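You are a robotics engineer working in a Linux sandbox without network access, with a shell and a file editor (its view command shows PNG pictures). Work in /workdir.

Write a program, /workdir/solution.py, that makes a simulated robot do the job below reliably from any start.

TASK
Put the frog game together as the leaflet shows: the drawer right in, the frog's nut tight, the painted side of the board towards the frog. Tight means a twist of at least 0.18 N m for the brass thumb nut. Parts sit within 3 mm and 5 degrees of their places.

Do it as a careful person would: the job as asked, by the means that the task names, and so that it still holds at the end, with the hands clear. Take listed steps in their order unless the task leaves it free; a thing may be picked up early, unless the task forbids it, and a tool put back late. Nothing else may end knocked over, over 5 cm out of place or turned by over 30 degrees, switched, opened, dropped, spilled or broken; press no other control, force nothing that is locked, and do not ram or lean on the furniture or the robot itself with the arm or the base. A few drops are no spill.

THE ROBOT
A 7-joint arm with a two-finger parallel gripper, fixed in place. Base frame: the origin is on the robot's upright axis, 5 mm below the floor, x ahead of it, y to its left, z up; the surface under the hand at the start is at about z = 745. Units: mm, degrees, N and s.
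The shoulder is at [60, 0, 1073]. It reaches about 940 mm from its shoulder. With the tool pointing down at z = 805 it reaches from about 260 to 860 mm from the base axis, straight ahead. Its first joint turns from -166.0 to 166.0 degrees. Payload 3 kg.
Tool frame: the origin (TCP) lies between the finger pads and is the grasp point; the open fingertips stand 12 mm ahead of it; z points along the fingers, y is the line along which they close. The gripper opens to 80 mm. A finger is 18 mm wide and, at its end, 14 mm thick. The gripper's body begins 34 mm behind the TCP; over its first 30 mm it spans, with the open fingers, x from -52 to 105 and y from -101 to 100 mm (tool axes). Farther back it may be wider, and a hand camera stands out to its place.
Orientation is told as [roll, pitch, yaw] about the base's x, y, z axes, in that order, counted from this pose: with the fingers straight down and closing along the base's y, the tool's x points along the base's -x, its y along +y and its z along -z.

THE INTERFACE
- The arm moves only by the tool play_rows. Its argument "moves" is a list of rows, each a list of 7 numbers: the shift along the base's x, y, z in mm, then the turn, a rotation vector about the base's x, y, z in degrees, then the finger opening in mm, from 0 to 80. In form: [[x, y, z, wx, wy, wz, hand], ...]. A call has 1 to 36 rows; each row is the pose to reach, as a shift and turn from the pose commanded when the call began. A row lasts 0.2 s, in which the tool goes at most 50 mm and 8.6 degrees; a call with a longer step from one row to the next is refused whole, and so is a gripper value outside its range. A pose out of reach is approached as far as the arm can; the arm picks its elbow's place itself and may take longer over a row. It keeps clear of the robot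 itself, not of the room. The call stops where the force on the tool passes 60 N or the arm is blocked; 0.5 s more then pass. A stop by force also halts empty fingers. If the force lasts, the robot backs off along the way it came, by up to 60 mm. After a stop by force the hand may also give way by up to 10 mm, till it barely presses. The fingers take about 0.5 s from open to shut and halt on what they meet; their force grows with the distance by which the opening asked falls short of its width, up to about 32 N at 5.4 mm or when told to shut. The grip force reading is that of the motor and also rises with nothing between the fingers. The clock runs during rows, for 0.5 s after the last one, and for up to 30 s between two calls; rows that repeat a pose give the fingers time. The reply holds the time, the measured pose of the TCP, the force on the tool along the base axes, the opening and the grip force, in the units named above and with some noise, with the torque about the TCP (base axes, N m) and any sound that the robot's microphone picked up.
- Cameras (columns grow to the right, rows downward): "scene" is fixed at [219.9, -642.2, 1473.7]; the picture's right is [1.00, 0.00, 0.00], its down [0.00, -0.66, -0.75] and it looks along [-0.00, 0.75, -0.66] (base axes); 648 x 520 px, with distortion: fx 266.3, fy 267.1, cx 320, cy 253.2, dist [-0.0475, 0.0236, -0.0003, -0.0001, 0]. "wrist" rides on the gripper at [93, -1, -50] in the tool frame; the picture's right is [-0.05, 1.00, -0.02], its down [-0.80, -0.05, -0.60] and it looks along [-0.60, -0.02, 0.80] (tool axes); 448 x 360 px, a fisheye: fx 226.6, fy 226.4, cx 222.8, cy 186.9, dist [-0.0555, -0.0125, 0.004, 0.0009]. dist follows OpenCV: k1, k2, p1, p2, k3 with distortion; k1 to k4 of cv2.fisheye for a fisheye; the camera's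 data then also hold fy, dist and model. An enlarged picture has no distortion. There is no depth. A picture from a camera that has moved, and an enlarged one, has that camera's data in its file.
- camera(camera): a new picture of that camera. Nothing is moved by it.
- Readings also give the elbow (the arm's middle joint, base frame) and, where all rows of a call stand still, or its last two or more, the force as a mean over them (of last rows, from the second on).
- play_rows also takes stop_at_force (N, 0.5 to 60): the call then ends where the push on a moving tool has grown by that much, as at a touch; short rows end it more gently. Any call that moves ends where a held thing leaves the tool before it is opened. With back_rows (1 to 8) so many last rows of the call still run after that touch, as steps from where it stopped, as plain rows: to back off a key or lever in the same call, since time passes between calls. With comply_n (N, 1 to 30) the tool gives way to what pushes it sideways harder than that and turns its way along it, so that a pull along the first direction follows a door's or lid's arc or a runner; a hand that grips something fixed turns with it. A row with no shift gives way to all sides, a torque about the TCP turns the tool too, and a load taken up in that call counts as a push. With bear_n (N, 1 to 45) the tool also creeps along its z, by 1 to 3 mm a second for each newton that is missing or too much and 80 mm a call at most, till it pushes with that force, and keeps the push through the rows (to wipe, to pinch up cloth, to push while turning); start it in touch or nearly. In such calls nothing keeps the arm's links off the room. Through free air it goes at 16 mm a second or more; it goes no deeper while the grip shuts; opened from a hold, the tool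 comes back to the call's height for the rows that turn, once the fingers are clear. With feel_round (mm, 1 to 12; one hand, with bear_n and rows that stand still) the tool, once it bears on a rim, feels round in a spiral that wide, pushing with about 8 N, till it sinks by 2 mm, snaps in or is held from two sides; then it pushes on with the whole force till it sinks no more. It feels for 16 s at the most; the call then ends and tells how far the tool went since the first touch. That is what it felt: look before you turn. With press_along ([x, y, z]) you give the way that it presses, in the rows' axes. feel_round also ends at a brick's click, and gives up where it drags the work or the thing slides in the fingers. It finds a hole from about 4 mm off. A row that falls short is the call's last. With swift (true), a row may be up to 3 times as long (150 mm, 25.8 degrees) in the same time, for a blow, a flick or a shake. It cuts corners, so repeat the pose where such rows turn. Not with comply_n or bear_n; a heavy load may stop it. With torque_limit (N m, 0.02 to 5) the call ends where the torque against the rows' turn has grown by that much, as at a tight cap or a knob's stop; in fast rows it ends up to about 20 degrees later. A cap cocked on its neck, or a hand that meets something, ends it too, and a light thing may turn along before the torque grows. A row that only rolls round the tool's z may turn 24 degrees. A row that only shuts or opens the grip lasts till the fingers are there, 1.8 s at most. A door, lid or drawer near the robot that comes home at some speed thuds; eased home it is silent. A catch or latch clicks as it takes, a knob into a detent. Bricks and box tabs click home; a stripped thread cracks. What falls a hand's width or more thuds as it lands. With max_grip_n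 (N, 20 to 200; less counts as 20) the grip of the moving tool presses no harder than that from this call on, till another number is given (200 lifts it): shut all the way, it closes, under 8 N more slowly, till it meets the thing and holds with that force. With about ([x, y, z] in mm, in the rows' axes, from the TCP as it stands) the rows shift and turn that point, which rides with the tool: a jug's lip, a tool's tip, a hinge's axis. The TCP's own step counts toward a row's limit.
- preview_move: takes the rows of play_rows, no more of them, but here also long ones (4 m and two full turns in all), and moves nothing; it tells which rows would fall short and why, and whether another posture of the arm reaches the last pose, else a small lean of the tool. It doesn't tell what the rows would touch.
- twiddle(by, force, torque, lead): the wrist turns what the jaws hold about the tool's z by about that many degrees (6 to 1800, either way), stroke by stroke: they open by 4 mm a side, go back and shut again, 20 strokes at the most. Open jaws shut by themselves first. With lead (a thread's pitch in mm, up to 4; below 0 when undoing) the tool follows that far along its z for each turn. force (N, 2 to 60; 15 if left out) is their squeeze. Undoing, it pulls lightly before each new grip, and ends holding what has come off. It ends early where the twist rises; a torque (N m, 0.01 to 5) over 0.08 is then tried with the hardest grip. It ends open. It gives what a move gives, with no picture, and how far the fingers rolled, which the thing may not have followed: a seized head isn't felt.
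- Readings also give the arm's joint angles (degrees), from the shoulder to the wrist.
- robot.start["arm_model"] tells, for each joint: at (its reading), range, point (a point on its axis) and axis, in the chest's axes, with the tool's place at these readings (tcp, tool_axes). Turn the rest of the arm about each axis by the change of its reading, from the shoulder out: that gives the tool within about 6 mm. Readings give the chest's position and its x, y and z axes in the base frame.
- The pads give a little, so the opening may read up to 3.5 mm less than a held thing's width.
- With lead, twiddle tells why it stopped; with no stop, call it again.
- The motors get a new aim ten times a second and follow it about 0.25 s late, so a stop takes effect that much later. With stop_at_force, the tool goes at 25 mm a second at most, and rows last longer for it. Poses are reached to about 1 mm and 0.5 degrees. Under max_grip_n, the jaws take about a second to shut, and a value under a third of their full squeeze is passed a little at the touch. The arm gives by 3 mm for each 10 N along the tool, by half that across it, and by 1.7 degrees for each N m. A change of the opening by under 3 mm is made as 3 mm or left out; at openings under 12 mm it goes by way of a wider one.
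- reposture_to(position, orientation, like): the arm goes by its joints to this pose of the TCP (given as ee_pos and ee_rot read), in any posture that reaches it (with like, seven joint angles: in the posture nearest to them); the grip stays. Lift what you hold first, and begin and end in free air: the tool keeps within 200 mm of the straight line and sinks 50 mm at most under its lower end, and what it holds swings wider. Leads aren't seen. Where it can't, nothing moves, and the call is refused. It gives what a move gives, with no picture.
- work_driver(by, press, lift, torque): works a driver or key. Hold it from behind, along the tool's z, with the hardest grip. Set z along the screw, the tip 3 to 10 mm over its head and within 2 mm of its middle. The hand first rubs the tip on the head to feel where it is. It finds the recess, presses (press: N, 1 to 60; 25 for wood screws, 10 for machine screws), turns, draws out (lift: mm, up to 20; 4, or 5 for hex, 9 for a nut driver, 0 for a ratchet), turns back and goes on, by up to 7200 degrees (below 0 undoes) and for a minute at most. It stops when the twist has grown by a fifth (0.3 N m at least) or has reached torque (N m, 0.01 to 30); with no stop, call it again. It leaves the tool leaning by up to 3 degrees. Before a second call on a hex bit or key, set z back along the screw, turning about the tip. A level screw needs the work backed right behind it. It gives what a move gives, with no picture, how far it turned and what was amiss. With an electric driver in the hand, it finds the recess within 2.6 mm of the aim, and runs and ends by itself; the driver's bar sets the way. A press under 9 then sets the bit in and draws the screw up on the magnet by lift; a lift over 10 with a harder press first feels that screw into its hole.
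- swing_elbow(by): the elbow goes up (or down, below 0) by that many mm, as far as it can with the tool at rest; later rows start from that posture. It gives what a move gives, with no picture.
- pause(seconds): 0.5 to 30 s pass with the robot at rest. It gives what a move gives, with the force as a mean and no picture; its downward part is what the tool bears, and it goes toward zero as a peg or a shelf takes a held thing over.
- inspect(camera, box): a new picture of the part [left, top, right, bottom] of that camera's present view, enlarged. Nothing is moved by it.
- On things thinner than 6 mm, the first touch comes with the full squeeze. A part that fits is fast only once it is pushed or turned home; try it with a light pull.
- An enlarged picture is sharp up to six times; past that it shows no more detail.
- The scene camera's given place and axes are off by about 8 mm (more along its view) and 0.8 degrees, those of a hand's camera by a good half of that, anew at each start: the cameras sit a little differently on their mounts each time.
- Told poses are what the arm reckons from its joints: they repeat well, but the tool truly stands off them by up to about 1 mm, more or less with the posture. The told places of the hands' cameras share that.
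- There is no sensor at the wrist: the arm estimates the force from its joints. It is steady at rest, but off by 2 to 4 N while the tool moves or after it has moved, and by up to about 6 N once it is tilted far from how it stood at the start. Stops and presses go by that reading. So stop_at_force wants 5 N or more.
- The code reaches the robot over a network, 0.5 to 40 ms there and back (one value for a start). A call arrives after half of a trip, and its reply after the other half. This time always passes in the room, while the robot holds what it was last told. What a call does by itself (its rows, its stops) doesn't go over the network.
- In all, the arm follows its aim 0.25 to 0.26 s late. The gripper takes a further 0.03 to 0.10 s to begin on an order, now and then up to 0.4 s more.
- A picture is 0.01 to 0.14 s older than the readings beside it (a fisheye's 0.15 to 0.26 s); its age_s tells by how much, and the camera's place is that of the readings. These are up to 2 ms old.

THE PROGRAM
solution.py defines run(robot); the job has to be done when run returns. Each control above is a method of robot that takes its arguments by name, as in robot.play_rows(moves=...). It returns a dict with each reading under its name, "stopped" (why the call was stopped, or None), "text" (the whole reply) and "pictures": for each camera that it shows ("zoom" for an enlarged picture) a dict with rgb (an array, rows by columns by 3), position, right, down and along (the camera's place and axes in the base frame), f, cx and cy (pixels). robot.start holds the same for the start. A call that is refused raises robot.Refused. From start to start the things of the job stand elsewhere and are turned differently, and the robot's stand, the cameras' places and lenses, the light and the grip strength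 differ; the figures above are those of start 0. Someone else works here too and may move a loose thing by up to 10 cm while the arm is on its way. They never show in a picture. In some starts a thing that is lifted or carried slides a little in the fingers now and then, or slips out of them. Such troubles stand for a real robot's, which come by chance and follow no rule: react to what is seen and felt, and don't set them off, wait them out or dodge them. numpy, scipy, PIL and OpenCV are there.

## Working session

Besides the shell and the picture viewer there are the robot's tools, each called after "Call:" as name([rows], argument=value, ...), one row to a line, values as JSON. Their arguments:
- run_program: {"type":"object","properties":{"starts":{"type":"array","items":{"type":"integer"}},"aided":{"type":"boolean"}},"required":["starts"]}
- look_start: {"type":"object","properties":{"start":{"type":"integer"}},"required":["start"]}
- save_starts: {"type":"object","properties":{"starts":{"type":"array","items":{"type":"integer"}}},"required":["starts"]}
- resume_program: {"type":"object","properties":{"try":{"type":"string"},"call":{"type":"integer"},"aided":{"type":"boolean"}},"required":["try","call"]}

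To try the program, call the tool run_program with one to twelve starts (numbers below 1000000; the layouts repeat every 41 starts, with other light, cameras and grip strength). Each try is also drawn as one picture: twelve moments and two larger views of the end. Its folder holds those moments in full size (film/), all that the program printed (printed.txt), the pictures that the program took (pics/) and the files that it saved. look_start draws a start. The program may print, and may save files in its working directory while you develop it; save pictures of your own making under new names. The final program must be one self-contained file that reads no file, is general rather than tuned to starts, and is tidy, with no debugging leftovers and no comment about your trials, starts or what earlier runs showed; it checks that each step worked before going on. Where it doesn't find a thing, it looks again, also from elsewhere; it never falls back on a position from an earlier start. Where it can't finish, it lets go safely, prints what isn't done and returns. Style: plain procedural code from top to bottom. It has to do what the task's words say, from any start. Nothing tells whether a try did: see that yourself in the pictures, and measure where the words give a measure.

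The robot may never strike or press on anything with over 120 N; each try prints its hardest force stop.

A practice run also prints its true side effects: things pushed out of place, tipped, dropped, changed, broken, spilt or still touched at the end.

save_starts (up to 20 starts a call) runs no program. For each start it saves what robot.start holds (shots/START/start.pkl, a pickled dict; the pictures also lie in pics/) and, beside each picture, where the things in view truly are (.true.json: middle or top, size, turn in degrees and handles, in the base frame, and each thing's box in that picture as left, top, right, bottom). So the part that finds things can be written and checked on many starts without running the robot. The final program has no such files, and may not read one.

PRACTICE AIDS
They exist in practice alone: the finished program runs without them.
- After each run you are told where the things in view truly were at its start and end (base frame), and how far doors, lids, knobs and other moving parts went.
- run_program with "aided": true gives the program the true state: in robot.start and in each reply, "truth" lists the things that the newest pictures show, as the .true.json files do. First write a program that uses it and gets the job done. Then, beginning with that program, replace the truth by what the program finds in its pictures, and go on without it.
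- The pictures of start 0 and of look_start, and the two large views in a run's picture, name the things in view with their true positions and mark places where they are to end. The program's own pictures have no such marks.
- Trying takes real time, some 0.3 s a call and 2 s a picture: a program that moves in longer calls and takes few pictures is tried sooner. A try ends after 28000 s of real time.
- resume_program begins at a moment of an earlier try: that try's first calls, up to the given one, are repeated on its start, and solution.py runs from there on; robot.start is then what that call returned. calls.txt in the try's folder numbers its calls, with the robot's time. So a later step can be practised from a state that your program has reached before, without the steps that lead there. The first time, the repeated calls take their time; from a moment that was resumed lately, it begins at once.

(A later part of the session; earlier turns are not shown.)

```bash
cd /workdir && cat src/50_handling.py
```

```text
# ---------------------------------------------------------------- picking up and putting down

# In the case's frame: where each part belongs, and how far it may be turned there.
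SEATS = {"drawer": (0, -13.5, -60, [0]), "frog": (0, 20, 0, [0]), "nut": (62, 20, 4, [0, 180]),
         "wheel": (0, -45, 28, [0, 180]), "first hoop": (-80, -45, -11, [0, 180]),
         "second hoop": (80, -45, -11, [0, 180]), "board": (0, 67.5, 0, [0])}
# Where a small part is taken when it lies askew or in a corner, and how wide it is there.
WAISTS = {"frog": ((0, -13, 39), 39), "nut": ((0, 0, 9), 24), "hoop": ((0, 0, 34), 54), "wheel": ((0, 0, 9), 62)}
# How far a part may sit off in the fingers, along and about the hand's axes, and how much more once it has slid.
PLAY = {"drawer": ((0.3, 0.05, 0.1, 0.03, 1.5, 0.03), (4, 0, 4, 0, 5, 0)),
        "board": ((0.3, 0.6, 0.1, 0.2, 1.5, 0.2), (0.3, 0, 4, 0, 5, 0)),
        "nut": ((0.05, 0.3, 4, 0.05, 0.05, 0.05), 0),
        "other": ((0.5, 0.3, 0.1, 0.15, 0.4, 2), (0.5, 0, 4, 0, 5, 0))}
STROKE = 60  # the hand can turn this far on the nut without meeting the frog


def seats_of(name):
    *point, yaws = SEATS[name]
    spins = range(-48, 49, 12) if name == "wheel" else [0]
    return [upright(*np.array(point) * W["k"], yaw) @ turn(x=spin) for yaw in yaws for spin in spins]


def drawer_in_by(depth):
    """The held drawer's pose in the case's frame, with its back that deep in the opening."""
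    return shift(0, depth - 161.5 * W["k"], -57.5 * W["k"])


def grips_of(name):
    """The ways to hold a part. Each has the hand's pose in the part's frame as it takes hold and once the
    pads have squared the part, the width gripped and a price."""
    def family(point, yaws, most_lean, width, price=0.0, roll=0.0, back=0.0):
        return [{"take": upright(*point, yaw) @ turn(x=roll) @ turn(y=lean) @ shift(z=back),
                 "hold": upright(*point, STROKE / 2 if name == "nut" else yaw) @ turn(y=lean) @ shift(z=back),
                 "width": width * k, "price": price + (lean / 12) ** 2 + abs(roll)}
                for yaw in yaws for lean in range(-most_lean, most_lean + 1, 12)]

    k = W["k"]
    if name == "drawer":
        return [g for s in SIDES for g in family((37.5 * k * s, -15, 41 * k - 14), (-90, 90), 24, 6)]
    if name == "frog":
        return [g for up in (3, 6) for g in family((0, -13 * k, 38 * k + up), (-90, 90), 72, 39, up - 3)]
    if name == "nut":
        return family((0, 0, 14 * k + 4), range(0, 360, 15), 0, 24)
    if name == "wheel":  # by the axle's ends, or by two paddles
        return family((0, 0, 0), (-90, 90), 48, 62, back=6) + family((0, 0, 11 * k), (0, 180), 36, 26, 60, back=5)
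    if name == "board":
        return [g for x, roll, yaw in product((-75, -60, -45, 45, 60, 75), range(-18, 19, 6), (0, 180))
                for g in family((x * k, 0, 120 * k - 12), [yaw], 36, 8,
                                (x / 45) ** 2 + 8 * ((x > 0) == (yaw == 0)), roll)]
    # A hoop is held across its legs or by its crown.
    return family((0, 0, 64.8 * k - 28), (-90, 90), 36, 54) + family((0, 0, 61 * k), (0, 180), 24, 6, 15, back=3)


def grip_from(name, hand, width, price):
    """The grip on a part as it lies from a pose of the hand, raised till the fingertips clear the table."""
    tips = place(hand, corners((-9.3, 9.3), (-width / 2 - 23, width / 2 + 23), [-12.2]))
    rise = max(0, W["table"] + 1 - tips[:, 2].min())
    take = inverse(W["at"][name]) @ shift(z=rise) @ hand
    return {"take": take, "hold": take, "width": width, "price": price + rise}


def leaning_grips(name):
    """Grips across a tumbled part by which it can be turned up."""
    (point, width), pose, grips = WAISTS[kind_of(name)], W["at"][name], []
    point, slope = place(pose, np.array(point) * W["k"]), np.degrees(np.arcsin(pose[2, 0]))
    for side, lean, askew, back in product(SIDES, range(-24, 55, 6), np.arange(0, min(abs(slope), 16) + 1, 8), (0, 7)):
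        roll = side * (slope - np.sign(slope) * askew)
        hand = upright(*point, yaw_of(pose) - 90 * side) @ turn(x=roll) @ turn(y=lean) @ shift(z=back)
        grips.append(grip_from(name, hand, width * W["k"], (lean / 12) ** 2 + askew + back))
    return grips


def loose_grips(name):
    """Grips from above, turned and leaning any way, that only serve to get a small part into the open."""
    pose, k, grips = W["at"][name], W["k"], []
    skin = place(pose, body(name)[1] * k)
    for angle, side, lean, roll in product(range(0, 181, 15), SIDES, (0, -18, 15, 27, 39), (0, -20, 20)):
        middle, across, span = place(pose, np.array(WAISTS[kind_of(name)][0]) * k), yaw_of(pose) + angle, 45
        if kind_of(name) == "hoop":  # by its wire
            radial = pose @ shift(z=38 * k) @ turn(y=-angle)
            middle, across, span = place(radial, 24 * k * X), yaw_of(radial), 10
        hand = upright(*middle, across + 90 * side) @ turn(x=roll) @ turn(y=lean)
        x, y, z = place(inverse(hand), skin).T
        y = y[(np.abs(x) < 11) & (np.abs(y) < span) & (z > -14)]
        if np.ptp(y) < 70:
            price = 15 + abs(wrap(4 * angle)) / 10 + abs(lean) / 4 + abs(roll) / 2
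            hand = hand @ shift(y=(y.min() + y.max()) / 2)
            grips.append(dict(grip_from(name, hand, np.ptp(y), price), loose=True))
    return grips


def grips_with_seats(name):
    """The part's grips, each with its best seat and the trouble of bringing the part there added to its price."""
    known, grips, things = {}, [], all_but(name)
    seats = [drawer_in_by(55)] if name == "drawer" else seats_of(name)
    also = {"drawer": [shift(y=-65)], "nut": [turn(z=-STROKE)]}.get(name, [])
    for grip in grips_of(name):
        options = []
        for seat in seats:
            poses = [W["at"]["case"] @ seat @ change @ grip["hold"] for change in (np.eye(4), *also)]
            key = tuple(poses[0].round(2).flat)
            if key not in known:
                known[key] = sum(trouble(pose, grip["width"] + 9, things) for pose in poses)
            options.append(dict(grip, seat=seat, price=grip["price"] + known[key] + (tilt_of(poses[0]) / 24) ** 2))
        grips.append(min(options, key=lambda option: option["price"]))
    return grips


def easiest(grips, name, things):
    """The least troublesome grip on a part among the things, and its cost."""
    least, best = np.inf, None
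    for grip in sorted(grips, key=lambda grip: grip["price"]):
        if grip["price"] < least:
            total = grip["price"] + trouble(things[name] @ grip["take"], min(80, grip["width"] + 16), things)
            if total < least:
                least, best = total, grip
    return best, least


def holding(grip):
    return W["gap"] > 2 and ("loose" in grip or -3.5 < W["gap"] - grip["width"] < 6)


def pick_up(name, grip):
    """Take a part, looking at it on the way down, and lift it. False if it has moved or isn't in the fingers."""
    def over(height):
        return shift(z=height) @ W["at"][name] @ grip["take"]

    W["opening"], planned = 80, W["at"][name]
    if travel(aloft(over(55))) or not look(name):
        return False
    if off_by(planned, W["at"][name])[0] > 3 and easiest([grip], name, W["at"])[0] is None:
        return False
    if off_by(W["hand"], over(55))[0] > 15 and (feel(over(55)) or not look(name)):
        return False
    W["opening"] = grip["width"] + 16
    move(over(55), over(55))
    feel(over(0))
    W["failed poses"].append(over(0))  # till it holds
    if not near(W["hand"], over(0), 2.5, 3):
        log("blocked", name, six(inverse(over(0)) @ W["hand"]), W["joints"])  # DEV
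        return False
    settle(over(0))
    fingers(0)
    miss = inverse(W["hand"]) @ over(0)
    log("grip", name, W["gap"], grip["width"], six(miss), "" if holding(grip) else "BAD")  # DEV
    if holding(grip):
        W["failed poses"].pop()
        W["taken from"] = W["at"].pop(name)
        W["seated"].discard(name)
        W["held"][name] = shift(miss[0, 3], 0, miss[2, 3]) @ turn(y=rotvec(miss)[1]) @ inverse(grip["hold"])
        move(shift(z=30) @ W["hand"], step=5)
    return holding(grip)


def let_go():
    """Open the fingers a little and draw them up out of the way."""
    fingers(W["gap"] + 9)
    for name in list(W["held"]):
        W["at"][name] = W["hand"] @ W["held"].pop(name)
    move(shift(z=25) @ W["hand"], step=8)
    travel(aloft(W["hand"]))


def measure_load(name, grip):
    """See how the part sits in the fingers by now. False if it has gone or can't be made out."""
    hand, held, big = W["hand"], W["held"][name], name in ("drawer", "board")
    pic = enlarged(around(name, hand @ held, 10))
    if not holding(grip):
        return False
    pic["like"]["blue"] = pic["like"]["pale blue"]  # the board is seen at a grazing angle
    shown = "bore" if name == "nut" else name  # only that stands out against the frog's brass plate
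    slack, sliding = PLAY.get(name, PLAY["other"])
    pose, quality = fit([pic], shown, hand @ held, slack, (3, 1.5, 1), hand)
    starts = [shift(z=-down) @ hand @ turn(y=tipped) @ held for down, tipped in product((0, 10, 20), (0, -12, 12))]
    slid = max((fit([pic], shown, start, np.add(slack, sliding), (12, 8, 4, 2, 1.2, 1), hand)
                for start in starts[:1 if name == "nut" else None]), key=lambda found: found[1])
    if slid[1] > quality + (0.08 if name == "board" else 0.2):
        log("SLID", quality, slid[1])  # DEV
        pose, quality = slid
    dump(pic, "held_" + name, (shown, pose), old=hand @ held, quality=quality, pivot=hand)  # DEV
    known_better = name in ("drawer", "nut") and near(pose @ inverse(held), hand, 3.5 if big else 2, 2 if big else 6)
    if quality > 0.25 and not known_better:
        W["held"][name] = inverse(hand) @ pose
    return quality > 0.25


def put_down(name, pose):
    """Set the held part down at a pose and let go. False if it slipped out on the way."""
    frame = upright(*pose[:3, 3], bearing(pose[:3, 3]))
    hand = min((frame @ turn(y=-lean) @ inverse(frame) @ pose @ inverse(W["held"][name]) for lean in range(0, 19, 3)),
               key=lambda hand: max(1.2, strain(hand)))
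    if not travel(aloft(hand)) and not feel(shift(z=22) @ hand):
        feel(shift(z=-1.5) @ hand, force=7, step=2)
    if W["gap"] > 2:
        let_go()
    return name not in W["held"]


def plan_aside(name, grips, rest, later=(), path=(), limit=np.inf):
    """One of the grips, and a free place on the table, off the case's path, for a part to rest at, where one
    of the later grips costs less than the limit. Empty if there is none."""
    grips = [dict(grip, take=grip["hold"], price=easiest([grip], name, W["at"])[1], first=grip) for grip in grips]
    (frame, low, high), things, options = W["top"], all_but(name), []
    things.update({"moved case": pose for pose in path[-1:]})
    spots = place(frame, corners(np.arange(low[0], high[0], 30), np.arange(low[1], high[1], 30), [0]))
    outline, way_in = (corners(np.linspace(-half - 6, half + 6, 15), np.linspace(front - 6, back + 6, 15), [0])
                       for half, front, back, _ in zones()[:2])
    taken = KDTree(np.vstack([*(place(pose, body(other)[1][::3] * W["k"]) for other, pose in things.items()),
                              *(place(pose, outline) for pose in path),
                              *(place(pose, way_in) for pose in path[-1:])])[:, :2])
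    size = np.linalg.norm(points_of(name, rest)[:, :2], axis=1).max()
    room = np.minimum(taken.query(spots[:, :2])[0], np.minimum(30 - overhang(spots), max(size + 70, 120)))
    order = np.argsort(np.linalg.norm(spots - W["at"][name][:3, 3], axis=1) - 8 * room)
    for (x, y, _), yaw in product(spots[order[:120]], range(0, 360, 30)):
        if len(options) > 15 or all(grip["price"] == np.inf for grip in grips):
            break
        pose = upright(x, y, 0, yaw) @ rest
        skin = place(pose, body(name)[1][::7] * W["k"])
        if overhang(skin).max() < -15 and taken.query(skin[:, :2])[0].min() > 12 < gaps_round(name, pose, things).min():
            grip, there = easiest(grips, name, {**things, name: pose})
            onward = easiest(later, name, {**things, name: pose})[1] if grip and later else 0
            if grip and onward < limit:
                options.append((there + onward + len(options) / 5, grip["first"], pose))
    if options or later: log("aside", name, round(tilt_of(rest)), len(options), *[(round(o[0]), six(o[2])) for o in sorted(options, key=lambda o: o[0])[:1]])  # DEV
    return min(options, key=lambda option: option[0], default=[0])[1:]


def set_aside(name, grip, pose):
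    square = not upset(name) and "loose" not in grip
    if not (pick_up(name, grip) and (not square or measure_load(name, grip)) and put_down(name, pose)):
        return False
    if square or see_how_it_lies(name, W["at"][name]):
        return True
    give_up_for_lost(name, W["at"][name])
    return False


def upset(name):
    return kind_of(name) in TUMBLED and tilt_of(W["at"][name]) > 25


def plan_laying(name, path=(), limit=np.inf):
    """How to lay a part down elsewhere. An upset one is turned up as far as the hand can, else taken into the open."""
    if not upset(name):
        grips = grips_of(name)
        if kind_of(name) in WAISTS and easiest(grips, name, W["at"])[1] > 100:
            grips += loose_grips(name)
        return plan_aside(name, grips, rests_of(name)[0], grips_with_seats(name), path, limit)
    pose, grips, later = W["at"][name], leaning_grips(name), []
    tilts = [0] if kind_of(name) == "hoop" else [0, 12, 24, 36, 90, 102, 108]  # let go, they rock to a rest
    for tilt in sorted({side * tilt for tilt in tilts for side in SIDES if tilt < tilt_of(pose) - 20}, key=abs):
        rest = shift(z=3 * (name == "nut")) @ resting(name, turn(x=tilt))
        fitting = [grip for grip in grips if over_table(rest @ grip["hold"], grip["width"] + 16)]
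        plan = plan_aside(name, fitting, rest, path=path)
        if plan:
            return plan
        later += [dict(grip, price=abs(tilt)) for grip in fitting]
    return plan_aside(name, grips + loose_grips(name), shift(*-pose[:2, 3]) @ pose, later, path)
```

```bash
cd /workdir && cat src/10_geom.py src/15_shapes.py src/20_motion.py src/25_clear.py
```

```text
"""Put the frog game together: drawer, frog, thumb nut, paddle wheel, hoops, back board.

Poses are 4 x 4 matrices in the base frame (mm). The parts' shapes are given for a
case 250 mm wide; W["k"] is the measured scale of the game at hand.
"""
from contextlib import suppress
from functools import lru_cache
from itertools import combinations, product

import cv2
import numpy as np
from scipy import ndimage
from scipy.spatial import ConvexHull, KDTree
from scipy.spatial.transform import Rotation

W = {}  # what is known of the robot and the table, filled in as the job goes on
X, Y, Z = np.eye(3)


# ---------------------------------------------------------------- geometry

def shift(x=0.0, y=0.0, z=0.0):
    pose = np.eye(4)
    pose[:3, 3] = x, y, z
    return pose


def turn(x=0.0, y=0.0, z=0.0):
    """The pose of a rotation vector, in degrees."""
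    pose = np.eye(4)
    pose[:3, :3] = cv2.Rodrigues(np.radians([x, y, z], dtype=float))[0]
    return pose


def upright(x, y, z, yaw):
    return shift(x, y, z) @ turn(z=yaw)


def nudged(pose, six):
    """The pose after a shift and a turn in its own axes."""
    return pose @ shift(*six[:3]) @ turn(*six[3:6])


def inverse(pose):
    return np.linalg.inv(pose)


def place(pose, points):
    return np.asarray(points, float) @ pose[:3, :3].T + pose[:3, 3]


def rotvec(pose):
    return Rotation.from_matrix(pose[:3, :3]).as_rotvec(degrees=True)


def heading(v):
    return np.degrees(np.arctan2(v[1], v[0]))


def yaw_of(pose):
    return heading(pose[:3, 0])


def tilt_of(pose):
    return np.degrees(np.arccos(np.clip(pose[2, 2], -1, 1)))


def wrap(angle, low=-180.0):
    return (angle - low) % 360 + low


def unit(v):
    return v / (np.linalg.norm(v, axis=-1, keepdims=True) + 1e-12)


def corners(xs, ys, zs):
    return np.array([[x, y, z] for x in xs for y in ys for z in zs], float)


# ---------------------------------------------------------------- shapes

# A shape is a list of convex solids, each a colour, its corners and their hull.

def solid(colour, points):
    points = np.array(points, float)
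    return colour, points, ConvexHull(points)


def block(colour, xs, ys, zs):
    return solid(colour, corners(xs, ys, zs))


def ring(centre, r, axis=Z, n=24):
    u = unit(np.cross(axis, X if abs(axis[0]) < 0.9 else Y))
    a = np.linspace(0, 2 * np.pi, n, endpoint=False)[:, None]
    return np.array(centre) + r * (np.cos(a) * u + np.sin(a) * np.cross(axis, u))


def rod(colour, a, b, r, n=12):
    axis = unit(np.subtract(b, a, dtype=float))
    return solid(colour, [*ring(a, r, axis, n), *ring(b, r, axis, n)])


def egg(colour, centre, radii, lean=0.0):
    ball = np.vstack([ring(Z * np.sin(a), np.cos(a), n=12) for a in np.linspace(-1.4, 1.4, 7)])
    return solid(colour, place(shift(*centre) @ turn(x=lean), 1.015 * ball * radii))


DECK = 69.0  # the case's frame is the middle of its deck, this high over the table
HOLES = np.array([[-80, -45, 0], [-80, 20, 0], [0, -45, 0], [80, -45, 0]], float)
SIDES = (-1, 1)
WIRE = [(24, 0, 0), *[(24 * np.cos(a), 0, 38 + 24 * np.sin(a)) for a in np.linspace(0, np.pi, 9)],
        (-24, 0, 0)]
SHAPES = {
    "case": [block("red", (-125, 125), (-80, 80), (-66, -14)),
             block("deck", (-125, 125), (-80, 80), (-14, 0)),
             *[rod("white", h, h + 0.05 * Z, 17.95, 32) for h in HOLES],
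             *[rod("hole", h, h + 0.1 * Z, 15.85, 32) for h in HOLES],
             *[block("wood", (100 * s, 122 * s), (55.5, 79.5), (0, 50)) for s in SIDES],
             *[block("any", (19 * s, 23.5 * s), (-53.8, -36.2), (0, 35)) for s in SIDES]],
    "drawer": [block("wood", (-112, 112), (-54.5, 75.5), (0, 4)),
               *[block("wood", (x - 3, x + 3), (-54.5, 75.5), (0, 41)) for x in (-109, -37.5, 37.5, 109)],
               block("wood", (-109, 109), (75.5, 81.5), (0, 41)),
               block("yellow", (-112, 112), (-62.5, -54.5), (2, 44.5)),
               rod("wood", (0, -80.3, 22), (0, -72.8, 22), 10)],
    "frog": [solid("brass", [(x, y * s, z) for x, y in ((-40.5, 12), (-24, 24), (24, 24), (74.5, 12))
                             for s in SIDES for z in (0, 4)]),
             *[rod("hole", (x, 0, 3.95), (x, 0, 4.05), 3.5, 16) for x in (-33, 62)],
             egg("green", (0, 5, 19), (18, 19, 16)),
             egg("green", (0, -17, 30), (19, 18, 7), 10),
             egg("green", (0, -9, 45), (19.5, 19, 7), -44),
             *[egg("green", (17 * s, 7, 15), (6.7, 16, 10)) for s in SIDES],
             *[egg("green", (14 * s, -16, 19), (4.5, 4.5, 15)) for s in SIDES],
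             *[egg("any", (11 * s, -3, 53), (5.5, 5.5, 5.5)) for s in SIDES]],
    "nut": [rod("brass", (0, 0, 4), (0, 0, 14), 12.05, 32), rod("any", (0, 0, 0), (0, 0, 4), 8),
            *[rod("hole", (0, 0, z - 0.05), (0, 0, z + 0.05), 3.3, 16) for z in (0, 14)]],
    "wheel": [*[solid(colour, place(turn(x=a), corners((-18, 18), (2.5, 17), (-1.3, 1.3))))
                for colour, a in (("yellow", 45), ("red", 135), ("yellow", 225), ("red", 315))],
              rod("any", (-31, 0, 0), (31, 0, 0), 3)],
    "hoop": [rod("brass", a, b, 2.9) for a, b in zip(WIRE, WIRE[1:])],
    "board": [block("blue", (-108, 108), (-4, 4), (0, 120))],
    "groove": [block("wood", (-70, 70), (5 * s, 30 * s), (0, 26)) for s in SIDES],
    "drilled": [block("wood", (-85, 85), (-18, 18), (0, 18))],
    "leaflet": [solid("white", [(200 * s, y, z) for s in SIDES for y, z in ((0, 0), (178, 256), (190, 0))]),
                block("any", (-900, 900), (200, 260), (0, 700))],  # with the wall behind it
}
SHAPES.update(knob=SHAPES["drawer"][-1:], bore=SHAPES["nut"][-1:])


def kind_of(name):
    return name.split()[-1]


def shape_of(name):
    return SHAPES[kind_of(name)]


def points_of(name, pose):
    return place(pose, np.vstack([points for _, points, _ in shape_of(name)]) * W["k"])


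@lru_cache
def hand_shape(gap):
    """The hand in its own frame: z runs up the fingers, the camera is at -x. It sees the first five solids."""
    shape = [block("any", (-22, 22), (-101, 101), (34, 100))]
    for s in SIDES:
        y = s * (gap / 2 + np.array([0, 14.5, 8, 12, 26.5]))
        shape.append(block("any", (-9.3, 9.3), y[:2], (-12.2, 6)))
        shape.append(solid("any", [*corners((-9.3, 9.3), y[1:3], [6]), *corners((-10.5, 10.5), y[3:], (23, 36))]))
    return shape + [block("any", (-32, 32), (-101, 101), (55, 100)), block("any", (22, 52), (-16, 16), (45, 100)),
                    block("any", (-118, -76), (-16, 16), (42, 110)), rod("any", 100 * Z, 280 * Z, 62)]


# ---------------------------------------------------------------- moving the arm

SHOULDER = np.array([60.0, 0.0, 1073.0])


def call(control, **arguments):
    """Use a control of the robot and keep its readings."""
    reply = getattr(W["robot"], control)(**arguments)
    if "ee_pos" in reply:
        W["hand"] = shift(*reply["ee_pos"])
        W["hand"][:3, :3] = Rotation.from_euler("xyz", reply["ee_rot"], degrees=True).as_matrix()
        W["gap"] = reply["finger_gap"]
        W["joints"], W["force"], W["torque"] = reply["joint angles"], np.array(reply["wrist_force"]), np.array(reply["wrist_torque"])  # DEV
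    return reply


def bearing(point):
    return heading(point[:2] - SHOULDER[:2])


def radius(point):
    return np.linalg.norm(point[:2] - SHOULDER[:2])


def polar(angle, distance, z):
    return np.array([*(SHOULDER + distance * turn(z=angle)[:3, 0])[:2], z])


def wrist_for(pose):
    """For a pose of the hand: how far the wrist is from the shoulder, how far it twists and how far it bends."""
    flange, up = place(pose, [0, 0, 207]), pose[:3, 2]
    forearm = homeward = unit((SHOULDER - flange) * [1, 1, 0])
    for _ in range(4):
        across = forearm - up * (forearm @ up)
        side = np.copysign(1, across @ homeward)
        slack = max(0, 0.45 - np.linalg.norm(across))  # with the wrist nearly straight, the elbow swings instead
        inward = unit(side * across + slack * unit(homeward - up * (homeward @ up)))
        line = SHOULDER - flange - 88 * inward
        stretch, line = np.linalg.norm(line), unit(line)
        bend = np.arccos(min((stretch ** 2 + 393 ** 2 - 327 ** 2) / (2 * stretch * 393), 1)) + 0.21
        forearm = np.cos(bend) * line + np.sin(bend) * unit(Z - line * line[2])
    return stretch, wrap(-heading(-inward @ pose[:3, :3]), -135), side * np.degrees(np.arccos(min(forearm @ up, 1)))


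def turn_of(pose):
    """The hand's turn about the upright, counted from its bearing."""
    return wrap(heading([pose[0, 0] + pose[1, 1], pose[1, 0] - pose[0, 1]]) - bearing(pose[:3, 3]), -135)


def strain(pose):
    """0 for a pose that the arm takes with ease, 1 at its limits, more beyond them."""
    (stretch, twist, bend), plain = wrist_for(pose), turn_of(pose)
    twist = max(abs(plain - 45), abs(wrap(twist, plain - 180) - 45))
    return max(0, (stretch - 685) / 30, (290 - stretch) / 60, (twist - 125) / 30, (5 - bend) / 33)


def between(a, b, step, step_turn):
    """Evenly spaced poses on the straight way from a to b."""
    way, spin = b[:3, 3] - a[:3, 3], rotvec(b @ inverse(a))
    n = int(max(np.linalg.norm(way) / step, np.linalg.norm(spin) / step_turn)) + 1
    return [shift(*(a[:3, 3] + way * t)) @ turn(*(spin * t)) @ shift(*-a[:3, 3]) @ a
            for t in np.arange(1, n + 1) / n]


def play(rows, **options):
    moves = [[*map(float, row), float(np.clip(W["opening"], 0, 80))] for row in rows]
    return call("play_rows", moves=moves, **options)["stopped"]


def move(*poses, step=40.0, step_turn=7.5, **options):
    """Go through the poses in straight lines. Returns why the arm stopped early, or None."""
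    path = [W["hand"]]
    for pose in poses:
        path += between(path[-1], pose, step, step_turn)
    for first in range(1, len(path), 36):
        start = path[first - 1]
        rows = [[*(p[:3, 3] - start[:3, 3]), *rotvec(p @ inverse(start))] for p in path[first:first + 36]]
        stopped = play(rows, **options)
        if stopped:
            return stopped
    return None


def feel(*poses, force=10.0, step=5.0):
    """Go slowly, and stop at a touch."""
    return move(*poses, step=step, step_turn=3, stop_at_force=force)


def off_by(a, b):
    return np.linalg.norm(a[:3, 3] - b[:3, 3]), np.linalg.norm(rotvec(a @ inverse(b)))


def near(a, b, distance, angle):
    return np.less(off_by(a, b), (distance, angle)).all()


def settle(pose):
    """Go to a pose close by, and take out what the joints' friction leaves of the way."""
    move(pose, step=5, step_turn=3)
    for _ in range(3):
        if near(W["hand"], pose, 0.45, 0.35):
            break
        play([0.7 * np.r_[pose[:3, 3] - W["hand"][:3, 3], rotvec(pose @ inverse(W["hand"]))]])


def fingers(opening, **options):
    W["opening"] = opening
    play([np.zeros(6)] * 2, **options)


def arc(a, b, height, pull=0.0):
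    """A way from a up to the height, round the robot (pull mm nearer to it) and down to b."""
    def polar_form(pose):
        away, twist = bearing(pose[:3, 3]), turn_of(pose)
        lean = rotvec(turn(z=-away) @ pose @ turn(z=-twist))
        return np.r_[away, radius(pose[:3, 3]), max(pose[2, 3], height), twist, lean]

    start, end, path = polar_form(a), polar_form(b), []
    change = np.abs(end - start)
    spin = abs(end[0] + end[3] - start[0] - start[3]) + np.linalg.norm(change[4:])
    n = int(max((change[0] * 13 + change[1] + change[2] + 3 * pull) / 38, spin / 7)) + 1
    for away, distance, z, twist, *lean in np.linspace(start, end, n + 1):
        pose = upright(*polar(away, distance - pull * np.sin(np.pi * len(path) / n), z), away) @ turn(*lean) @ turn(z=twist)
        path.append(shift(*(-max(0, wrist_for(pose)[0] - 715) * turn(z=away)[:3, 0])) @ pose)
    return path + [b]


# ---------------------------------------------------------------- keeping clear

ROOMY = 20.0  # gaps are measured up to this width


@lru_cache
def body(what):
    """For a thing's name, or the hand's finger gap: its shape, points along its edges and its bounds."""
    shape = shape_of(what) if isinstance(what, str) else hand_shape(what)
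    skin = np.vstack([np.linspace(a, b, int(np.linalg.norm(b - a) / 6) + 2) for _, points, hull in shape
                      for face in hull.simplices for a, b in combinations(points[face], 2)])
    skin = skin[np.unique(skin.round(), axis=0, return_index=True)[1]]
    return shape, skin, (skin.max(0) + skin.min(0)) / 2, np.ptp(skin, axis=0) / 2 + ROOMY


def gap_between(a, pose_a, b, pose_b):
    """The gap between two bodies; below zero where they overlap."""
    pair = [(*body(what), pose @ np.diag([W["k"] if isinstance(what, str) else 1] * 3 + [1]))
            for what, pose in ((a, pose_a), (b, pose_b))]
    (*_, middle_a, half_a, pose_a), (*_, middle_b, half_b, pose_b) = pair
    gap = ROOMY
    if np.linalg.norm(place(pose_a, middle_a) - place(pose_b, middle_b)) < np.linalg.norm([half_a, half_b], axis=1).sum():
        for (shape, _, middle, half, pose), (_, skin, _, _, other) in (pair, pair[::-1]):
            points = place(inverse(pose) @ other, skin)
            points = points[(np.abs(points - middle) < half).all(1)]
            for _, _, hull in shape if len(points) else []:
                gap = min(gap, (points @ hull.equations[:, :3].T + hull.equations[:, 3]).max(1).min())
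    return gap


def all_but(*names):
    return {name: pose for name, pose in W["at"].items() if name not in names}


def gaps_round(what, pose, things):
    """The gaps between a body and each of the things."""
    return np.array([ROOMY, *(gap_between(what, pose, name, at) for name, at in things.items())])


def lowest(pose):
    """The height of the lowest point of the hand at a pose, with what it holds."""
    points = [place(pose, body(80)[1])] + [points_of(name, pose @ held) for name, held in W["held"].items()]
    return np.vstack(points)[:, 2].min()


def over_table(pose, gap):
    return place(pose, body(round(gap))[1])[:, 2].min() > W["table"] + 0.5


def trouble(pose, gap, things):
    """How awkward a pose of the hand is: near the arm's limits or near things. Infinite if it won't do."""
    effort = max(strain(pose), strain(shift(z=150) @ pose) - 0.3 if tilt_of(pose) > 22 else 0)
    if effort > 1 or not over_table(pose, gap):
        return np.inf
    gaps = gaps_round(round(gap), pose, things)
    failures = sum(near(pose, other, 10, 9) for other in W["failed poses"])
    return 6 * effort ** 2 + 30 * failures + np.sum(12 / gaps - 12 / ROOMY) if gaps.min() > 0.8 else np.inf


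def aloft(pose):
    """The pose, raised till the hand and its load pass over all but the leaflet."""
    top = max([W["table"] + 128 * W["k"], *(points_of(name, at)[:, 2].max()
                                            for name, at in all_but("leaflet").items())])
    return shift(z=max(0, top + 25 - lowest(pose))) @ pose


def travel(goal):
    """Go up, over the things and down to a pose. Returns why the arm stopped early, or None."""
    height = max(aloft(shift(z=-500) @ pose)[2, 3] for pose in (W["hand"], goal))
    load = [(80, np.eye(4)), *W["held"].items()]
    for more, pull in product((0, 60, 120, 180), (0, 70, 140)):
        path = arc(W["hand"], goal, height + more, pull)
        if all(gaps_round(what, pose @ held, W["at"]).min() > 15 for pose in path[:-1] for what, held in load):
            break
    stopped = move(*path)
    if not stopped and not near(W["hand"], goal, 6, 3): log("SHORT", six(goal), off_by(W["hand"], goal), wrist_for(goal), W["joints"])  # DEV
    return stopped
```

```bash
cd /workdir && cat src/40_survey.py src/60_room.py
```

```text
# ---------------------------------------------------------------- finding the things

COLOURS = {"case": "deck", "board": "blue", "drawer": "wood", "frog": "green", "drilled": "wood",
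           "wheel": "red", "nut": "brass", "hoop": "brass"}
STANDS_AT = {"case": DECK, "board": 6, "wheel": 13}  # heights of the things' frames over the table
TUMBLED = {"frog": [(68, 0, 0), (-90, 0, 0), (-115, 32, 0), (100, 46, 0)], "nut": [(180, 0, 0), (90, 0, 0)],
           "hoop": [(90, 0, 0), (70, 0, 0), (110, 0, 0)]}  # the other ways in which they come to lie
ON_TABLE = ["board", "drawer", "frog", "drilled", "wheel", "nut"]  # the big things are sought first
FLAT = (10, 10, 0.03, 0.02, 0.02, 10)  # the slack of a thing that stands on something


def resting(name, tumble):
    return shift(z=W["table"] - points_of(name, tumble)[:, 2].min()) @ tumble


def rests_of(name):
    """A thing's ways to rest on the table, the usual one first, as poses at x = y = yaw = 0."""
    usual = shift(z=W["table"] + STANDS_AT.get(name, 0) * W["k"])
    return [usual] + [resting(name, turn(*tumble)) for tumble in TUMBLED.get(kind_of(name), [])]


def spot(pics, name, rests):
    """Seek a thing all over the table. Returns its pose, or None."""
    pics, cell = [without(pic, all_but(name)) for pic in pics], 4
    points = points_of(name, rests[0])
    grid = level_grid([*SHOULDER[:2], points[:, 2].mean()], 250, cell)
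    like, clear = np.moveaxis([seen_at(pic, COLOURS[kind_of(name)], grid) for pic in pics], 1, 0)
    votes = (like * clear).sum(0) / (clear.sum(0) + 1)
    blur = np.ptp(points[:, 0]) / 6 / cell
    votes = cv2.GaussianBlur(votes, (0, 0), blur) - cv2.GaussianBlur(votes, (0, 0), 4 * blur)
    votes *= overhang(grid) < 150 if "top" in W else np.abs(np.linalg.norm(grid - grid[250, 250], axis=2) - 620) < 380
    peaks = (votes == ndimage.maximum_filter(votes, int(5 * blur) + 3)) & (votes > 0.15 * votes.max())
    score, pose = {"case": -1, "board": -0.1, "drawer": 0.25}.get(name, 0.08), None
    for tried, peak in enumerate(grid[peaks][np.argsort(-votes[peaks])[:10]]):
        if tried >= 4 and score > 0.25:
            break
        nearest = sorted(pics, key=lambda pic: np.linalg.norm(pic["eye"][:3, 3] - peak)
                         / (seen_at(pic, "any", level_grid(peak, 3, blur * cell))[1].mean() + 0.01))[:3]
        found = search(nearest, name, rests, peak, 15 + 2 * blur * cell)
        if found[0] > score:
            (score, pose), best = found, nearest
    W["score"] = score  # DEV
    return None if pose is None else fit(best, name, pose, FLAT, (8, 4, 2))[0]


def brighter(pics, light, dark, most):
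    """How much brighter the first points look than the second."""
    total = 0
    for pic in pics:
        (a, clear_a), (b, clear_b) = seen_at(pic, "light", light), seen_at(pic, "light", dark)
        total = total + np.clip(a - b, -most, most) * clear_a * clear_b
    return total


def find_leaflet(pics):
    """The middle of the leaflet's foot, from the edges of the bright sheet. The pose holds its size too."""
    pics = [without(dict(pic, eye=nudged(pic["told"], W["mount"])), all_but("leaflet")) for pic in pics]
    case = W["at"]["case"][:3, 3]
    frames = [upright(*case[:2], W["table"], bearing(case) - 90 + a) for a in np.arange(-45, 45.1, 1.5)]
    grid = corners(np.arange(-480, 481, 15), np.arange(40, 520, 4), [0]).reshape(65, -1, 3)
    scores = []
    for frame in frames:
        edge = brighter(pics, place(frame, grid + 5 * Y), place(frame, grid - 5 * Y), 0.25)
        printed = sum(np.prod(seen_at(pic, "gaudy", place(frame, grid + 70 * Y)), 0) for pic in pics)
        scores.append(cv2.blur(edge, (1, 27)) * ramp(cv2.blur(printed, (20, 27)), 0, 0.3))
    i, column, row = np.unravel_index(np.argmax(scores), np.shape(scores))
    frame, xs = frames[i] @ shift(*grid[column, row]), np.arange(130, 320, 2)
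    sheet, sides = frame @ turn(x=55), corners(xs, np.arange(10, 240, 10), [0]).reshape(len(xs), -1, 3)
    left, right = (xs[np.argmax(ndimage.gaussian_filter1d(brighter(
        pics, place(sheet, (sides - 6 * X) * [s, 1, 1]), place(sheet, (sides + 6 * X) * [s, 1, 1]), 0.25).sum(1), 2))]
        for s in SIDES)
    return frame @ shift((right - left) / 2) @ np.diag([(left + right) / 400 / W["k"]] * 3 + [1])


def find_table_top(pics):
    """A frame on the table's near edge, and in it the bounds of the part that surely is table."""
    pics, leaflet = [without(pic, W["at"]) for pic in pics], W["at"]["leaflet"]
    things = np.vstack([points_of(name, pose) for name, pose in all_but("leaflet").items()])
    frames = [upright(*W["at"]["case"][:2, 3], W["table"], yaw_of(leaflet) + a) for a in np.arange(-25, 25.1, 0.5)]
    frames = [frame @ shift(y=place(inverse(frame), things)[:, 1].min()) for frame in frames]
    grid = corners(np.arange(-450, 451, 10), np.arange(-200, 20, 2), [0]).reshape(91, -1, 3)
    scores = [sum(np.abs(cv2.blur(brighter([pic], place(frame, grid + 3 * Y), place(frame, grid - 3 * Y), 0.08), (1, 7)))
                  for pic in pics).sum(0) for frame in frames]
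    i, row = np.unravel_index(np.argmax(scores), np.shape(scores))
    W["edge scores"] = np.array(scores)  # DEV
    frame = frames[i] @ shift(y=grid[0, row, 1])
    things = place(inverse(frame), [*things, leaflet[:3, 3]])[:, :2]
    return frame, np.array([things[:, 0].min() - 10, 0]), things.max(0) + 10


def find_seam(pic, side):
    """The edges where a finger's white meets its black pad, in the hand's frame."""
    points = np.vstack([corners([-9.2], [49.2 * side], np.linspace(-7, 5, 12)),
                        corners(np.linspace(-7.7, 7.7, 12), [49.2 * side], [5.9])])
    shifts = corners([0], np.arange(-14, 14, 0.4), np.arange(-14, 14, 0.4))
    light, dark = (place(pic["hand"], points + shifts[:, None] + y * side * Y) for y in (0.8, -0.8))
    best = shifts[np.argmax(brighter([pic], light, dark, 1).sum(1))]
    outline = points, np.tile(-side * Y, (24, 1)), np.full(24, "light", object), np.full(24, "any", object)
    return find_edges(pic, outline, pic["hand"] @ shift(*best), 1)


def calibrate(seams, pics, reaches):
    """Fit the camera's mount, the case's pose and the game's size to the fingers' seams and views of the case."""
    def eye(values, i):
        return nudged(pics[i]["told"], values[:6] + values[11 + 6 * i:17 + 6 * i])

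    def misses(values):
        pose, scale = start @ upright(*values[6:10]), (1 + values[10] / 250) / W["k"]
        return np.concatenate([edge_misses(p, e, p["hand"], nudged(p["told"], values[:6])) / 3 for p, e in seams]
                              + [edge_misses(pics[i], e, pose, eye(values, i), scale) for i, e in enumerate(edges)])

    start = upright(*W["at"]["case"][:3, 3], yaw_of(W["at"]["case"]))
    values = np.r_[W["mount"], np.zeros(4), 250 * (W["k"] - 1), np.zeros(6 * len(pics))]
    slack = [4] * 3 + [0.4] * 3 + [20] * 5 + ([0.3] * 3 + [0.04] * 3) * len(pics)
    for reach in reaches:
        views, case = [dict(pic, eye=eye(values, i)) for i, pic in enumerate(pics)], W["at"]["case"]
        edges = [find_edges(pic, outline_of(pic, "case", case), case, reach) for pic in views]
        values = solve(misses, values, slack, max(0.5, reach / 3))
        W["mount"], W["at"]["case"], W["k"] = values[:6], start @ upright(*values[6:10]), 1 + values[10] / 250
    W["table"] = W["at"]["case"][2, 3] - DECK * W["k"]
    return np.sum(np.abs(misses(values)) < 1.2) / (sum(e[3] for e in edges) + 48)


def paint_in_front(pics, board):
    """Above zero if the pictures show that the board's front (-y) is the painted side, below if it isn't."""
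    vote = 0
    for pic, side in product(pics, SIDES):
        face = place(board, corners(np.linspace(-45, 45, 15), [4 * side], np.linspace(60, 105, 10)) * W["k"])
        facing = side * unit(pic["eye"][:3, 3] - face.mean(0)) @ board[:3, 1]
        blue, clear = seen_at(pic, "blue", face)
        vote += side * max(0, facing - 0.15) * np.mean((blue - 0.85) * clear)
    return vote


def find_parts(pics, names):
    """Find things that stand on the table in their usual way."""
    at, k = W["at"], W["k"]
    for name in names:
        pose = spot(pics, name, rests_of(name)[:1])
        if pose is None:
            continue
        at[name] = pose
        W.setdefault("scores", {})[name] = round(W["score"], 2)  # DEV
        if name == "board":
            W["scores"]["paint"] = round(paint_in_front(pics, pose), 2)  # DEV
            at["board"] = pose @ turn(z=0 if paint_in_front(pics, pose) > 0 else 180)
            at["groove"] = fit(pics, "groove", pose @ shift(z=-6 * k), (8, 8, 0.1, 0.05, 0.05, 0.5), (12, 6, 3))[0]
        if name == "drilled":
            if abs(wrap(yaw_of(pose) - W.setdefault("rack yaw", yaw_of(pose)))) > 90:
                at["drilled"] = pose @ turn(z=180)
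            for hoop, side in W["racked"].items():
                at[hoop] = fit(pics, "hoop", at["drilled"] @ shift(45 * k * side, 0, 6 * k), FLAT, (3, 2))[0]


def look_from(target, distance, yaws, slant):
    """Take the camera to the handiest of these views of a target, or as near to it as there is room."""
    poses = [shift(*(-back * turn(z=bearing(target))[:3, 0])) @ aloft(viewpoint(target, distance, yaw, slant))
             for back in range(0, 200, 30) for yaw in yaws]
    return travel(min(poses, key=lambda pose: max(3, trouble(pose, 80, W["at"]))))


def overview():
    """Enlarged pictures of the whole table, from its near and from its far side, each time from other places."""
    pics, W["opening"] = [], 0 if W["held"] else 80
    aside, askew, distance = [(0, 0, 630), (9, 25, 660), (-9, -25, 600)][W["overviews"] % 3]
    W["overviews"] += 1
    for twist, side in ((0, -1), (0, 0), (0, 1), (180, 1), (180, 0), (180, -1)):
        away = W["middle"] + 32 * side + aside
        look_from(polar(away, distance, W["table"]), 500, [away + twist + askew, away + twist], 14)
        pics.append(without_load(enlarged(place(W["hand"] @ eye_in_hand(), ring(100 * Z, 68)))))
        dump(pics[-1], "ov")  # DEV
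    return pics


def find_case(seams):
    """Look round for the case. Returns wide pictures of it and its neighbours, or None."""
    first = bearing(W["hand"][:3, 3])
    for away in first + np.array([0, 40, -40, 80, -80]):
        look_from(polar(np.clip(away, -130, 130), 620, W["table"]), 500, [away], 14)
        case = spot([wide()], "case", rests_of("case"))
        if case is None:
            continue
        pics, table, W["at"]["case"] = [], W["table"], case
        for away in bearing(case[:3, 3]) + np.array([-24, 0, 24]):
            look_from(polar(away, 640, table), 500, [away], 14)
            pics.append(wide())
            dump(pics[-1], "sv")  # DEV
        W["at"]["case"] = search(pics, "case", rests_of("case"), case[:3, 3], 50)[1]
        if calibrate(seams, pics, (16, 12, 8, 4, 2)) > 0.6:
            return pics
        W.update(at={}, k=1.0, table=table)
    return None


def survey():
    """Calibrate the hand's camera on the case, and find the leaflet and the parts."""
    move(shift(z=max(0, 1130 - W["hand"][2, 3])) @ W["hand"])
    wide()
    enlarged(place(W["hand"] @ eye_in_hand(), ring(100 * Z, 68)))  # mostly grey, which gives the colour cast
    seams = []
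    for side in SIDES:
        pic = enlarged(place(W["hand"], corners([-9], (28 * side, 70 * side), (-14, 22))))
        pic["clear"][:] = 1
        seams.append((pic, find_seam(pic, side)))
        dump(pic, "seam")  # DEV
    pics = find_case(seams)
    if pics is None:
        return False
    case, close = W["at"]["case"], []
    W["middle"] = bearing(case[:3, 3])
    W["at"]["leaflet"] = find_leaflet(pics)
    for twist, slant, distance in ((0, 15, 340), (85, 35, 250), (0, 45, 230), (-75, 35, 250)):
        look_from(case[:3, 3], distance, [W["middle"] + twist], slant)
        close.append(enlarged(place(case, corners((-130, 130), (-85, 85), [0]) * W["k"])))
        dump(close[-1], "cal")  # DEV
    if calibrate(seams, close, (8, 4, 2, 1.2, 1)) < 0.55:
        return False
    views = overview()
    W["at"]["leaflet"] = find_leaflet(pics + views)
    find_parts(views, ON_TABLE)
    W["top"] = find_table_top(views)
    return True


def overhang(points):
    """How far points lie outside the known part of the table."""
    frame, low, high = W["top"]
    points = place(inverse(frame), points)[..., :2]
    return np.maximum(low - points, points - high).max(-1)


def around(name, pose, margin):
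    return (points_of(name, pose)[:, None] + margin * corners(SIDES, SIDES, (-0.5, 0.5))).reshape(-1, 3)


def note(name, pose):
    """Keep a thing's new pose. What is in the case goes with it."""
    if name == "case":
        for part in W["seated"]:
            W["at"][part] = pose @ inverse(W["at"]["case"]) @ W["at"][part]
    W["at"][name] = pose


def look(name):
    """Measure a thing anew from where the hand is. False if it isn't where it was."""
    pic = without_load(enlarged(around(name, W["at"][name], 15)))
    slack = np.add(FLAT, [0, 0, 0.3 * (name == "case"), 0, 0, 0])
    pose, quality = max((fit([pic], name, W["at"][name], slack, reaches)
                         for reaches in ((3, 1.5, 1), (14, 8, 4, 2, 1.2, 1))), key=lambda found: found[1])
    dump(pic, "look_" + name, (name, pose), old=W["at"][name], quality=quality)  # DEV
    found = quality > (0.2 if kind_of(name) == "hoop" else 0.4)  # its legs hardly show against wood
    if found:
        note(name, pose)
    return found


def see_how_it_lies(name, guess):
    """Look closely, from three sides, at where a part may have tumbled. True if it is made out there."""
    pics, middle = [], points_of(name, guess).mean(0)
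    for twist in (-70, 30, 130):
        look_from(middle, 230, bearing(middle) + twist + np.array([0, 30, -30]), 25)
        pics.append(enlarged(around(name, guess, 25)))
    bare = [without(pic, all_but(name)) for pic in pics]
    starts = [*(search(bare, name, [rest], middle, 30)[1] for rest in rests_of(name)), guess]
    fits = [fit(pics, name, start, (10, 10, 1, 3, 3, 10), (8, 4, 2, 2, 1.2)) for start in starts]
    level = fit(pics, name, starts[0], FLAT, (8, 4, 2, 2, 1.2))
    pose, quality = max((level[0], 1.15 * level[1]), *fits, key=lambda found: found[1])
    for i, pic in enumerate(pics): dump(pic, f"lies{i}_{name}", (name, pose))  # DEV
    log("lies", name, np.array([q for _, q in fits]), six(pose), tilt_of(pose))  # DEV
    if quality > 0.35:
        W["at"][name] = pose
    return quality > 0.35


def find_again():
    """Look over the table for whatever isn't seated or held, since something has been moved or has fallen."""
    pics = overview()
    case = search(pics, "case", rests_of("case"), W["at"]["case"][:3, 3], 130)[1]
    case, quality = fit(pics, "case", case, FLAT, (8, 4, 2))
    log("again", six(inverse(W["at"]["case"]) @ case), quality)  # DEV
    if quality > 0.4:
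        note("case", case)
    sought = [name for name in ON_TABLE if name not in (*W["seated"], *W["held"], *W["fallen"])]
    before = {name: W["at"].pop(name) for name in (*sought, *W["racked"], *["groove"] * ("board" in sought))
              if name in W["at"]}
    find_parts(pics, sought)
    W["at"].update({**before, **W["at"]})
    for name in W["fallen"]:
        pose = spot(pics, name, rests_of(name))
        log("fallen", name, W["score"])  # DEV
        if not any(guess is not None and see_how_it_lies(name, guess) for guess in (pose, W["at"][name])):
            W["at"][name] = W["at"]["case"] @ seats_of(name)[0]  # the next go checks whether it stayed behind there


# ---------------------------------------------------------------- making room

def zones():
    """Rectangles in the case's frame that have to be free of things higher than a height: the case itself,
    the drawer's way in, the hand that brings it, and the hand over the seats."""
    k, past = W["k"], 1000 * ("drawer" in W["seated"])
    return [(125 * k, -80 * k, 80 * k, -9), (113 * k + 6, -243 * k - 22, 0, past - 9),
            (37.5 * k + 101, -161.5 * k - 150, -80 * k, past + 60), (80 * k + 104, -110, 20 * k + 105, 115 * k)]


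def plan_room():
    """The cheapest way to slide the case to where the work can be done: its poses along the way (just the
    present one if it may stay) and the small parts that have to be moved first."""
    def gaps(names, zone, *more):
        half, front, back, height = zone
        points = np.vstack([*(place(at[name], body(name)[1] * k) for name in names), *more, [9e3, 0, 9e3]])
        points = points[points[:, 2] > W["table"] + height]
        points = points[np.unique((points[:, :2] / 8).round(), axis=0, return_index=True)[1]]
        result = []
        for frame in frames:
            (px, py, _), (sx, sy, _) = (np.float32(np.moveaxis(v @ frame[:3, :3], -1, 0)) for v in (points, spots))
            result.append(np.maximum(np.abs(px - sx[..., None]) - np.float32(half),
                                     np.abs(py - sy[..., None] - np.float32(front + back) / 2)
                                     - np.float32(back - front) / 2).min(-1))
        return np.array(result)

    def everywhere(point):
        return np.array([spots + place(frame, point) for frame in frames])

    def pinch(gap, wanted, price):
        return price * ramp(gap, wanted, 0) ** 2 + 40 * np.maximum(0, -gap)

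    def grasp(name, case_pose):
        grips = loose_grips(name) if upset(name) else grips_of(name)
        return easiest(grips, name, {**all_but("drawer", *W["seated"]), "case": case_pose})

    at, k, case = all_but("case", *W["seated"]), W["k"], W["at"]["case"]
    frames = [turn(z=yaw_of(case) + a) for a in range(-200, 201, 5)]
    spots, here = level_grid(case[:3, 3], 18, 10), (40, 18, 18)
    small = [name for name in ("wheel", "frog", "nut") if name in at]
    fixed = [name for name in at if name not in (*small, "drawer")]
    outline, way_in, *hand_zones = zones()

    passing = gaps(set(at) - set(small), outline)
    inland = -np.max([overhang(everywhere(corner)) for corner in corners((-125, 125), (-80, 80), [0]) * k], 0)
    toll = pinch(passing, 22, 8) + pinch(inland, 15, 3)
    stay = pinch(passing, 60, 12) + pinch(inland - 5, 20, 15) + pinch(gaps(fixed, way_in), 20, 20)
    stay += sum(pinch(gaps(fixed, zone), 20, 12) for zone in hand_zones)
    swept, barring = ({name: gaps([name], zone) for name in small} for zone in (outline, way_in))
    for name in small:
        toll += 3 * (swept[name] < 14)
        stay += 22 * ramp(np.minimum(barring[name], swept[name] - 10), 15, 3) + 8 * ramp(swept[name], 60, 10)
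    for name in (set(at) & set(SEATS)) - {"drawer"}:
        grip, ease = grasp(name, shift(z=-999))
        if grasp(name, case)[1] > ease + 50:  # the case has to make way for the hand
            hand = place(at[name] @ grip["take"], body(80)[1])
            stay += pinch(gaps([], outline, hand[hand[:, 2] < W["table"] + 130 * k]), 20, 20)
            toll += 300 * (gaps([name], outline) < min(14, gaps([name], outline)[here]))
    way_out, board = (everywhere(point)[..., :2] - SHOULDER[:2] for point in ((0, -210 * k, 0), (0, 67.5 * k, 0)))
    stay += pinch(235 - np.abs(np.linalg.norm(way_out, axis=-1) - 545), 50, 15)
    stay += pinch(790 - np.linalg.norm(board, axis=-1), 50, 15)
    twist = np.reshape([yaw_of(frame) for frame in frames], (-1, 1, 1)) - heading(np.moveaxis(board, -1, 0))
    if "board" in at:  # it can't be put down for a new grip, so one grip has to do at both ends
        grips = grips_of("board")
        starts = [min(300, easiest([g for g in grips if side * g["hold"][1, 1] > 0], "board", all_but("case"))[1])
                  for side in (1, -1)]
        stay += np.min([start - min(starts) + pinch(150 - np.abs(wrap(twist + yaw - 45)), 20, 15)
                        for start, yaw in zip(starts, (0, 180))], 0)

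    steps = corners(*[(-1, 0, 1)] * 3).astype(int)
    lengths = np.linalg.norm(steps, axis=1)
    cost = np.full(toll.shape, 1e6)
    cost[here] = 0
    for _ in range(70):
        cost = np.minimum(cost, ndimage.grey_erosion(cost, structure=-lengths.reshape(3, 3, 3)) + toll)
    total = 0.5 * cost + stay + 25 * (cost > 0)
    nodes = [np.unravel_index(np.argmin(total), total.shape)]
    log("room", total.min(), stay[nodes[0]], stay[here])  # DEV
    while nodes[0] != here:
        before = np.clip(nodes[0] + steps, 0, np.array(cost.shape) - 1)
        nodes.insert(0, tuple(before[np.argmin(cost[tuple(before.T)] + lengths + 1e6 * (lengths == 0))]))
    path = [shift(*spots[row, column]) @ frames[i] for i, row, column in nodes]
    return path, [name for name in small
                  if barring[name][nodes[-1]] < 3 or grasp(name, path[-1])[1] > grasp(name, case)[1] + 50
                  or any(swept[name][node] < min(14, swept[name][here]) for node in nodes)]


def slide_case(path):
    """Slide the case along the path, as far as one grip goes, with the fingers in two holes of its deck."""
    def reach(grip):
        troubles = [trouble(pose @ grip, 65 * k, all_but("case", *W["seated"])) for pose in path] + [np.inf]
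        return np.argmax(np.isinf(troubles))

    k, case, W["opening"] = W["k"], W["at"]["case"], 80
    grip = max((shift(-80 * k, -12.5 * k, 1) @ turn(y=13) @ turn(z=yaw) for yaw in (0, 180)), key=reach)
    path = path[:reach(grip)]
    log("slide", len(path), yaw_of(grip))  # DEV
    if len(path) < 2 or travel(aloft(case @ grip)) or not look("case") or off_by(case, W["at"]["case"])[0] > 6:
        return False
    fingers(65 * k - 14.5)
    if feel(shift(z=25) @ W["at"]["case"] @ grip, W["at"]["case"] @ grip):
        return False
    fingers(0)
    log("in holes", W["gap"] / k)  # DEV
    if abs(W["gap"] - 39 * k) > 6:
        return False
    raised = [shift(z=5) @ pose @ grip for pose in path]  # flat on its feet, the case would dig in
    stopped = feel(*raised, path[-1] @ grip, force=35)
    log("slid", stopped, W["gap"] / k, W["force"], W["torque"])  # DEV
    note("case", upright(*(W["hand"] @ inverse(grip))[:2, 3], case[2, 3], yaw_of(W["hand"] @ inverse(grip))))
    let_go()
    fingers(80)
    return look("case") and not stopped


def make_room():
    """Clear the drawer's way into the case, and the hand's way to the parts."""
    for _ in range(8):
        path, in_the_way = plan_room()
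        if in_the_way:
            plan = plan_laying(in_the_way[0], path)
            done = plan and set_aside(in_the_way[0], *plan)
        elif len(path) > 1:
            done = slide_case(path)
        else:
            return True
        if not done:
            break
    return False
```

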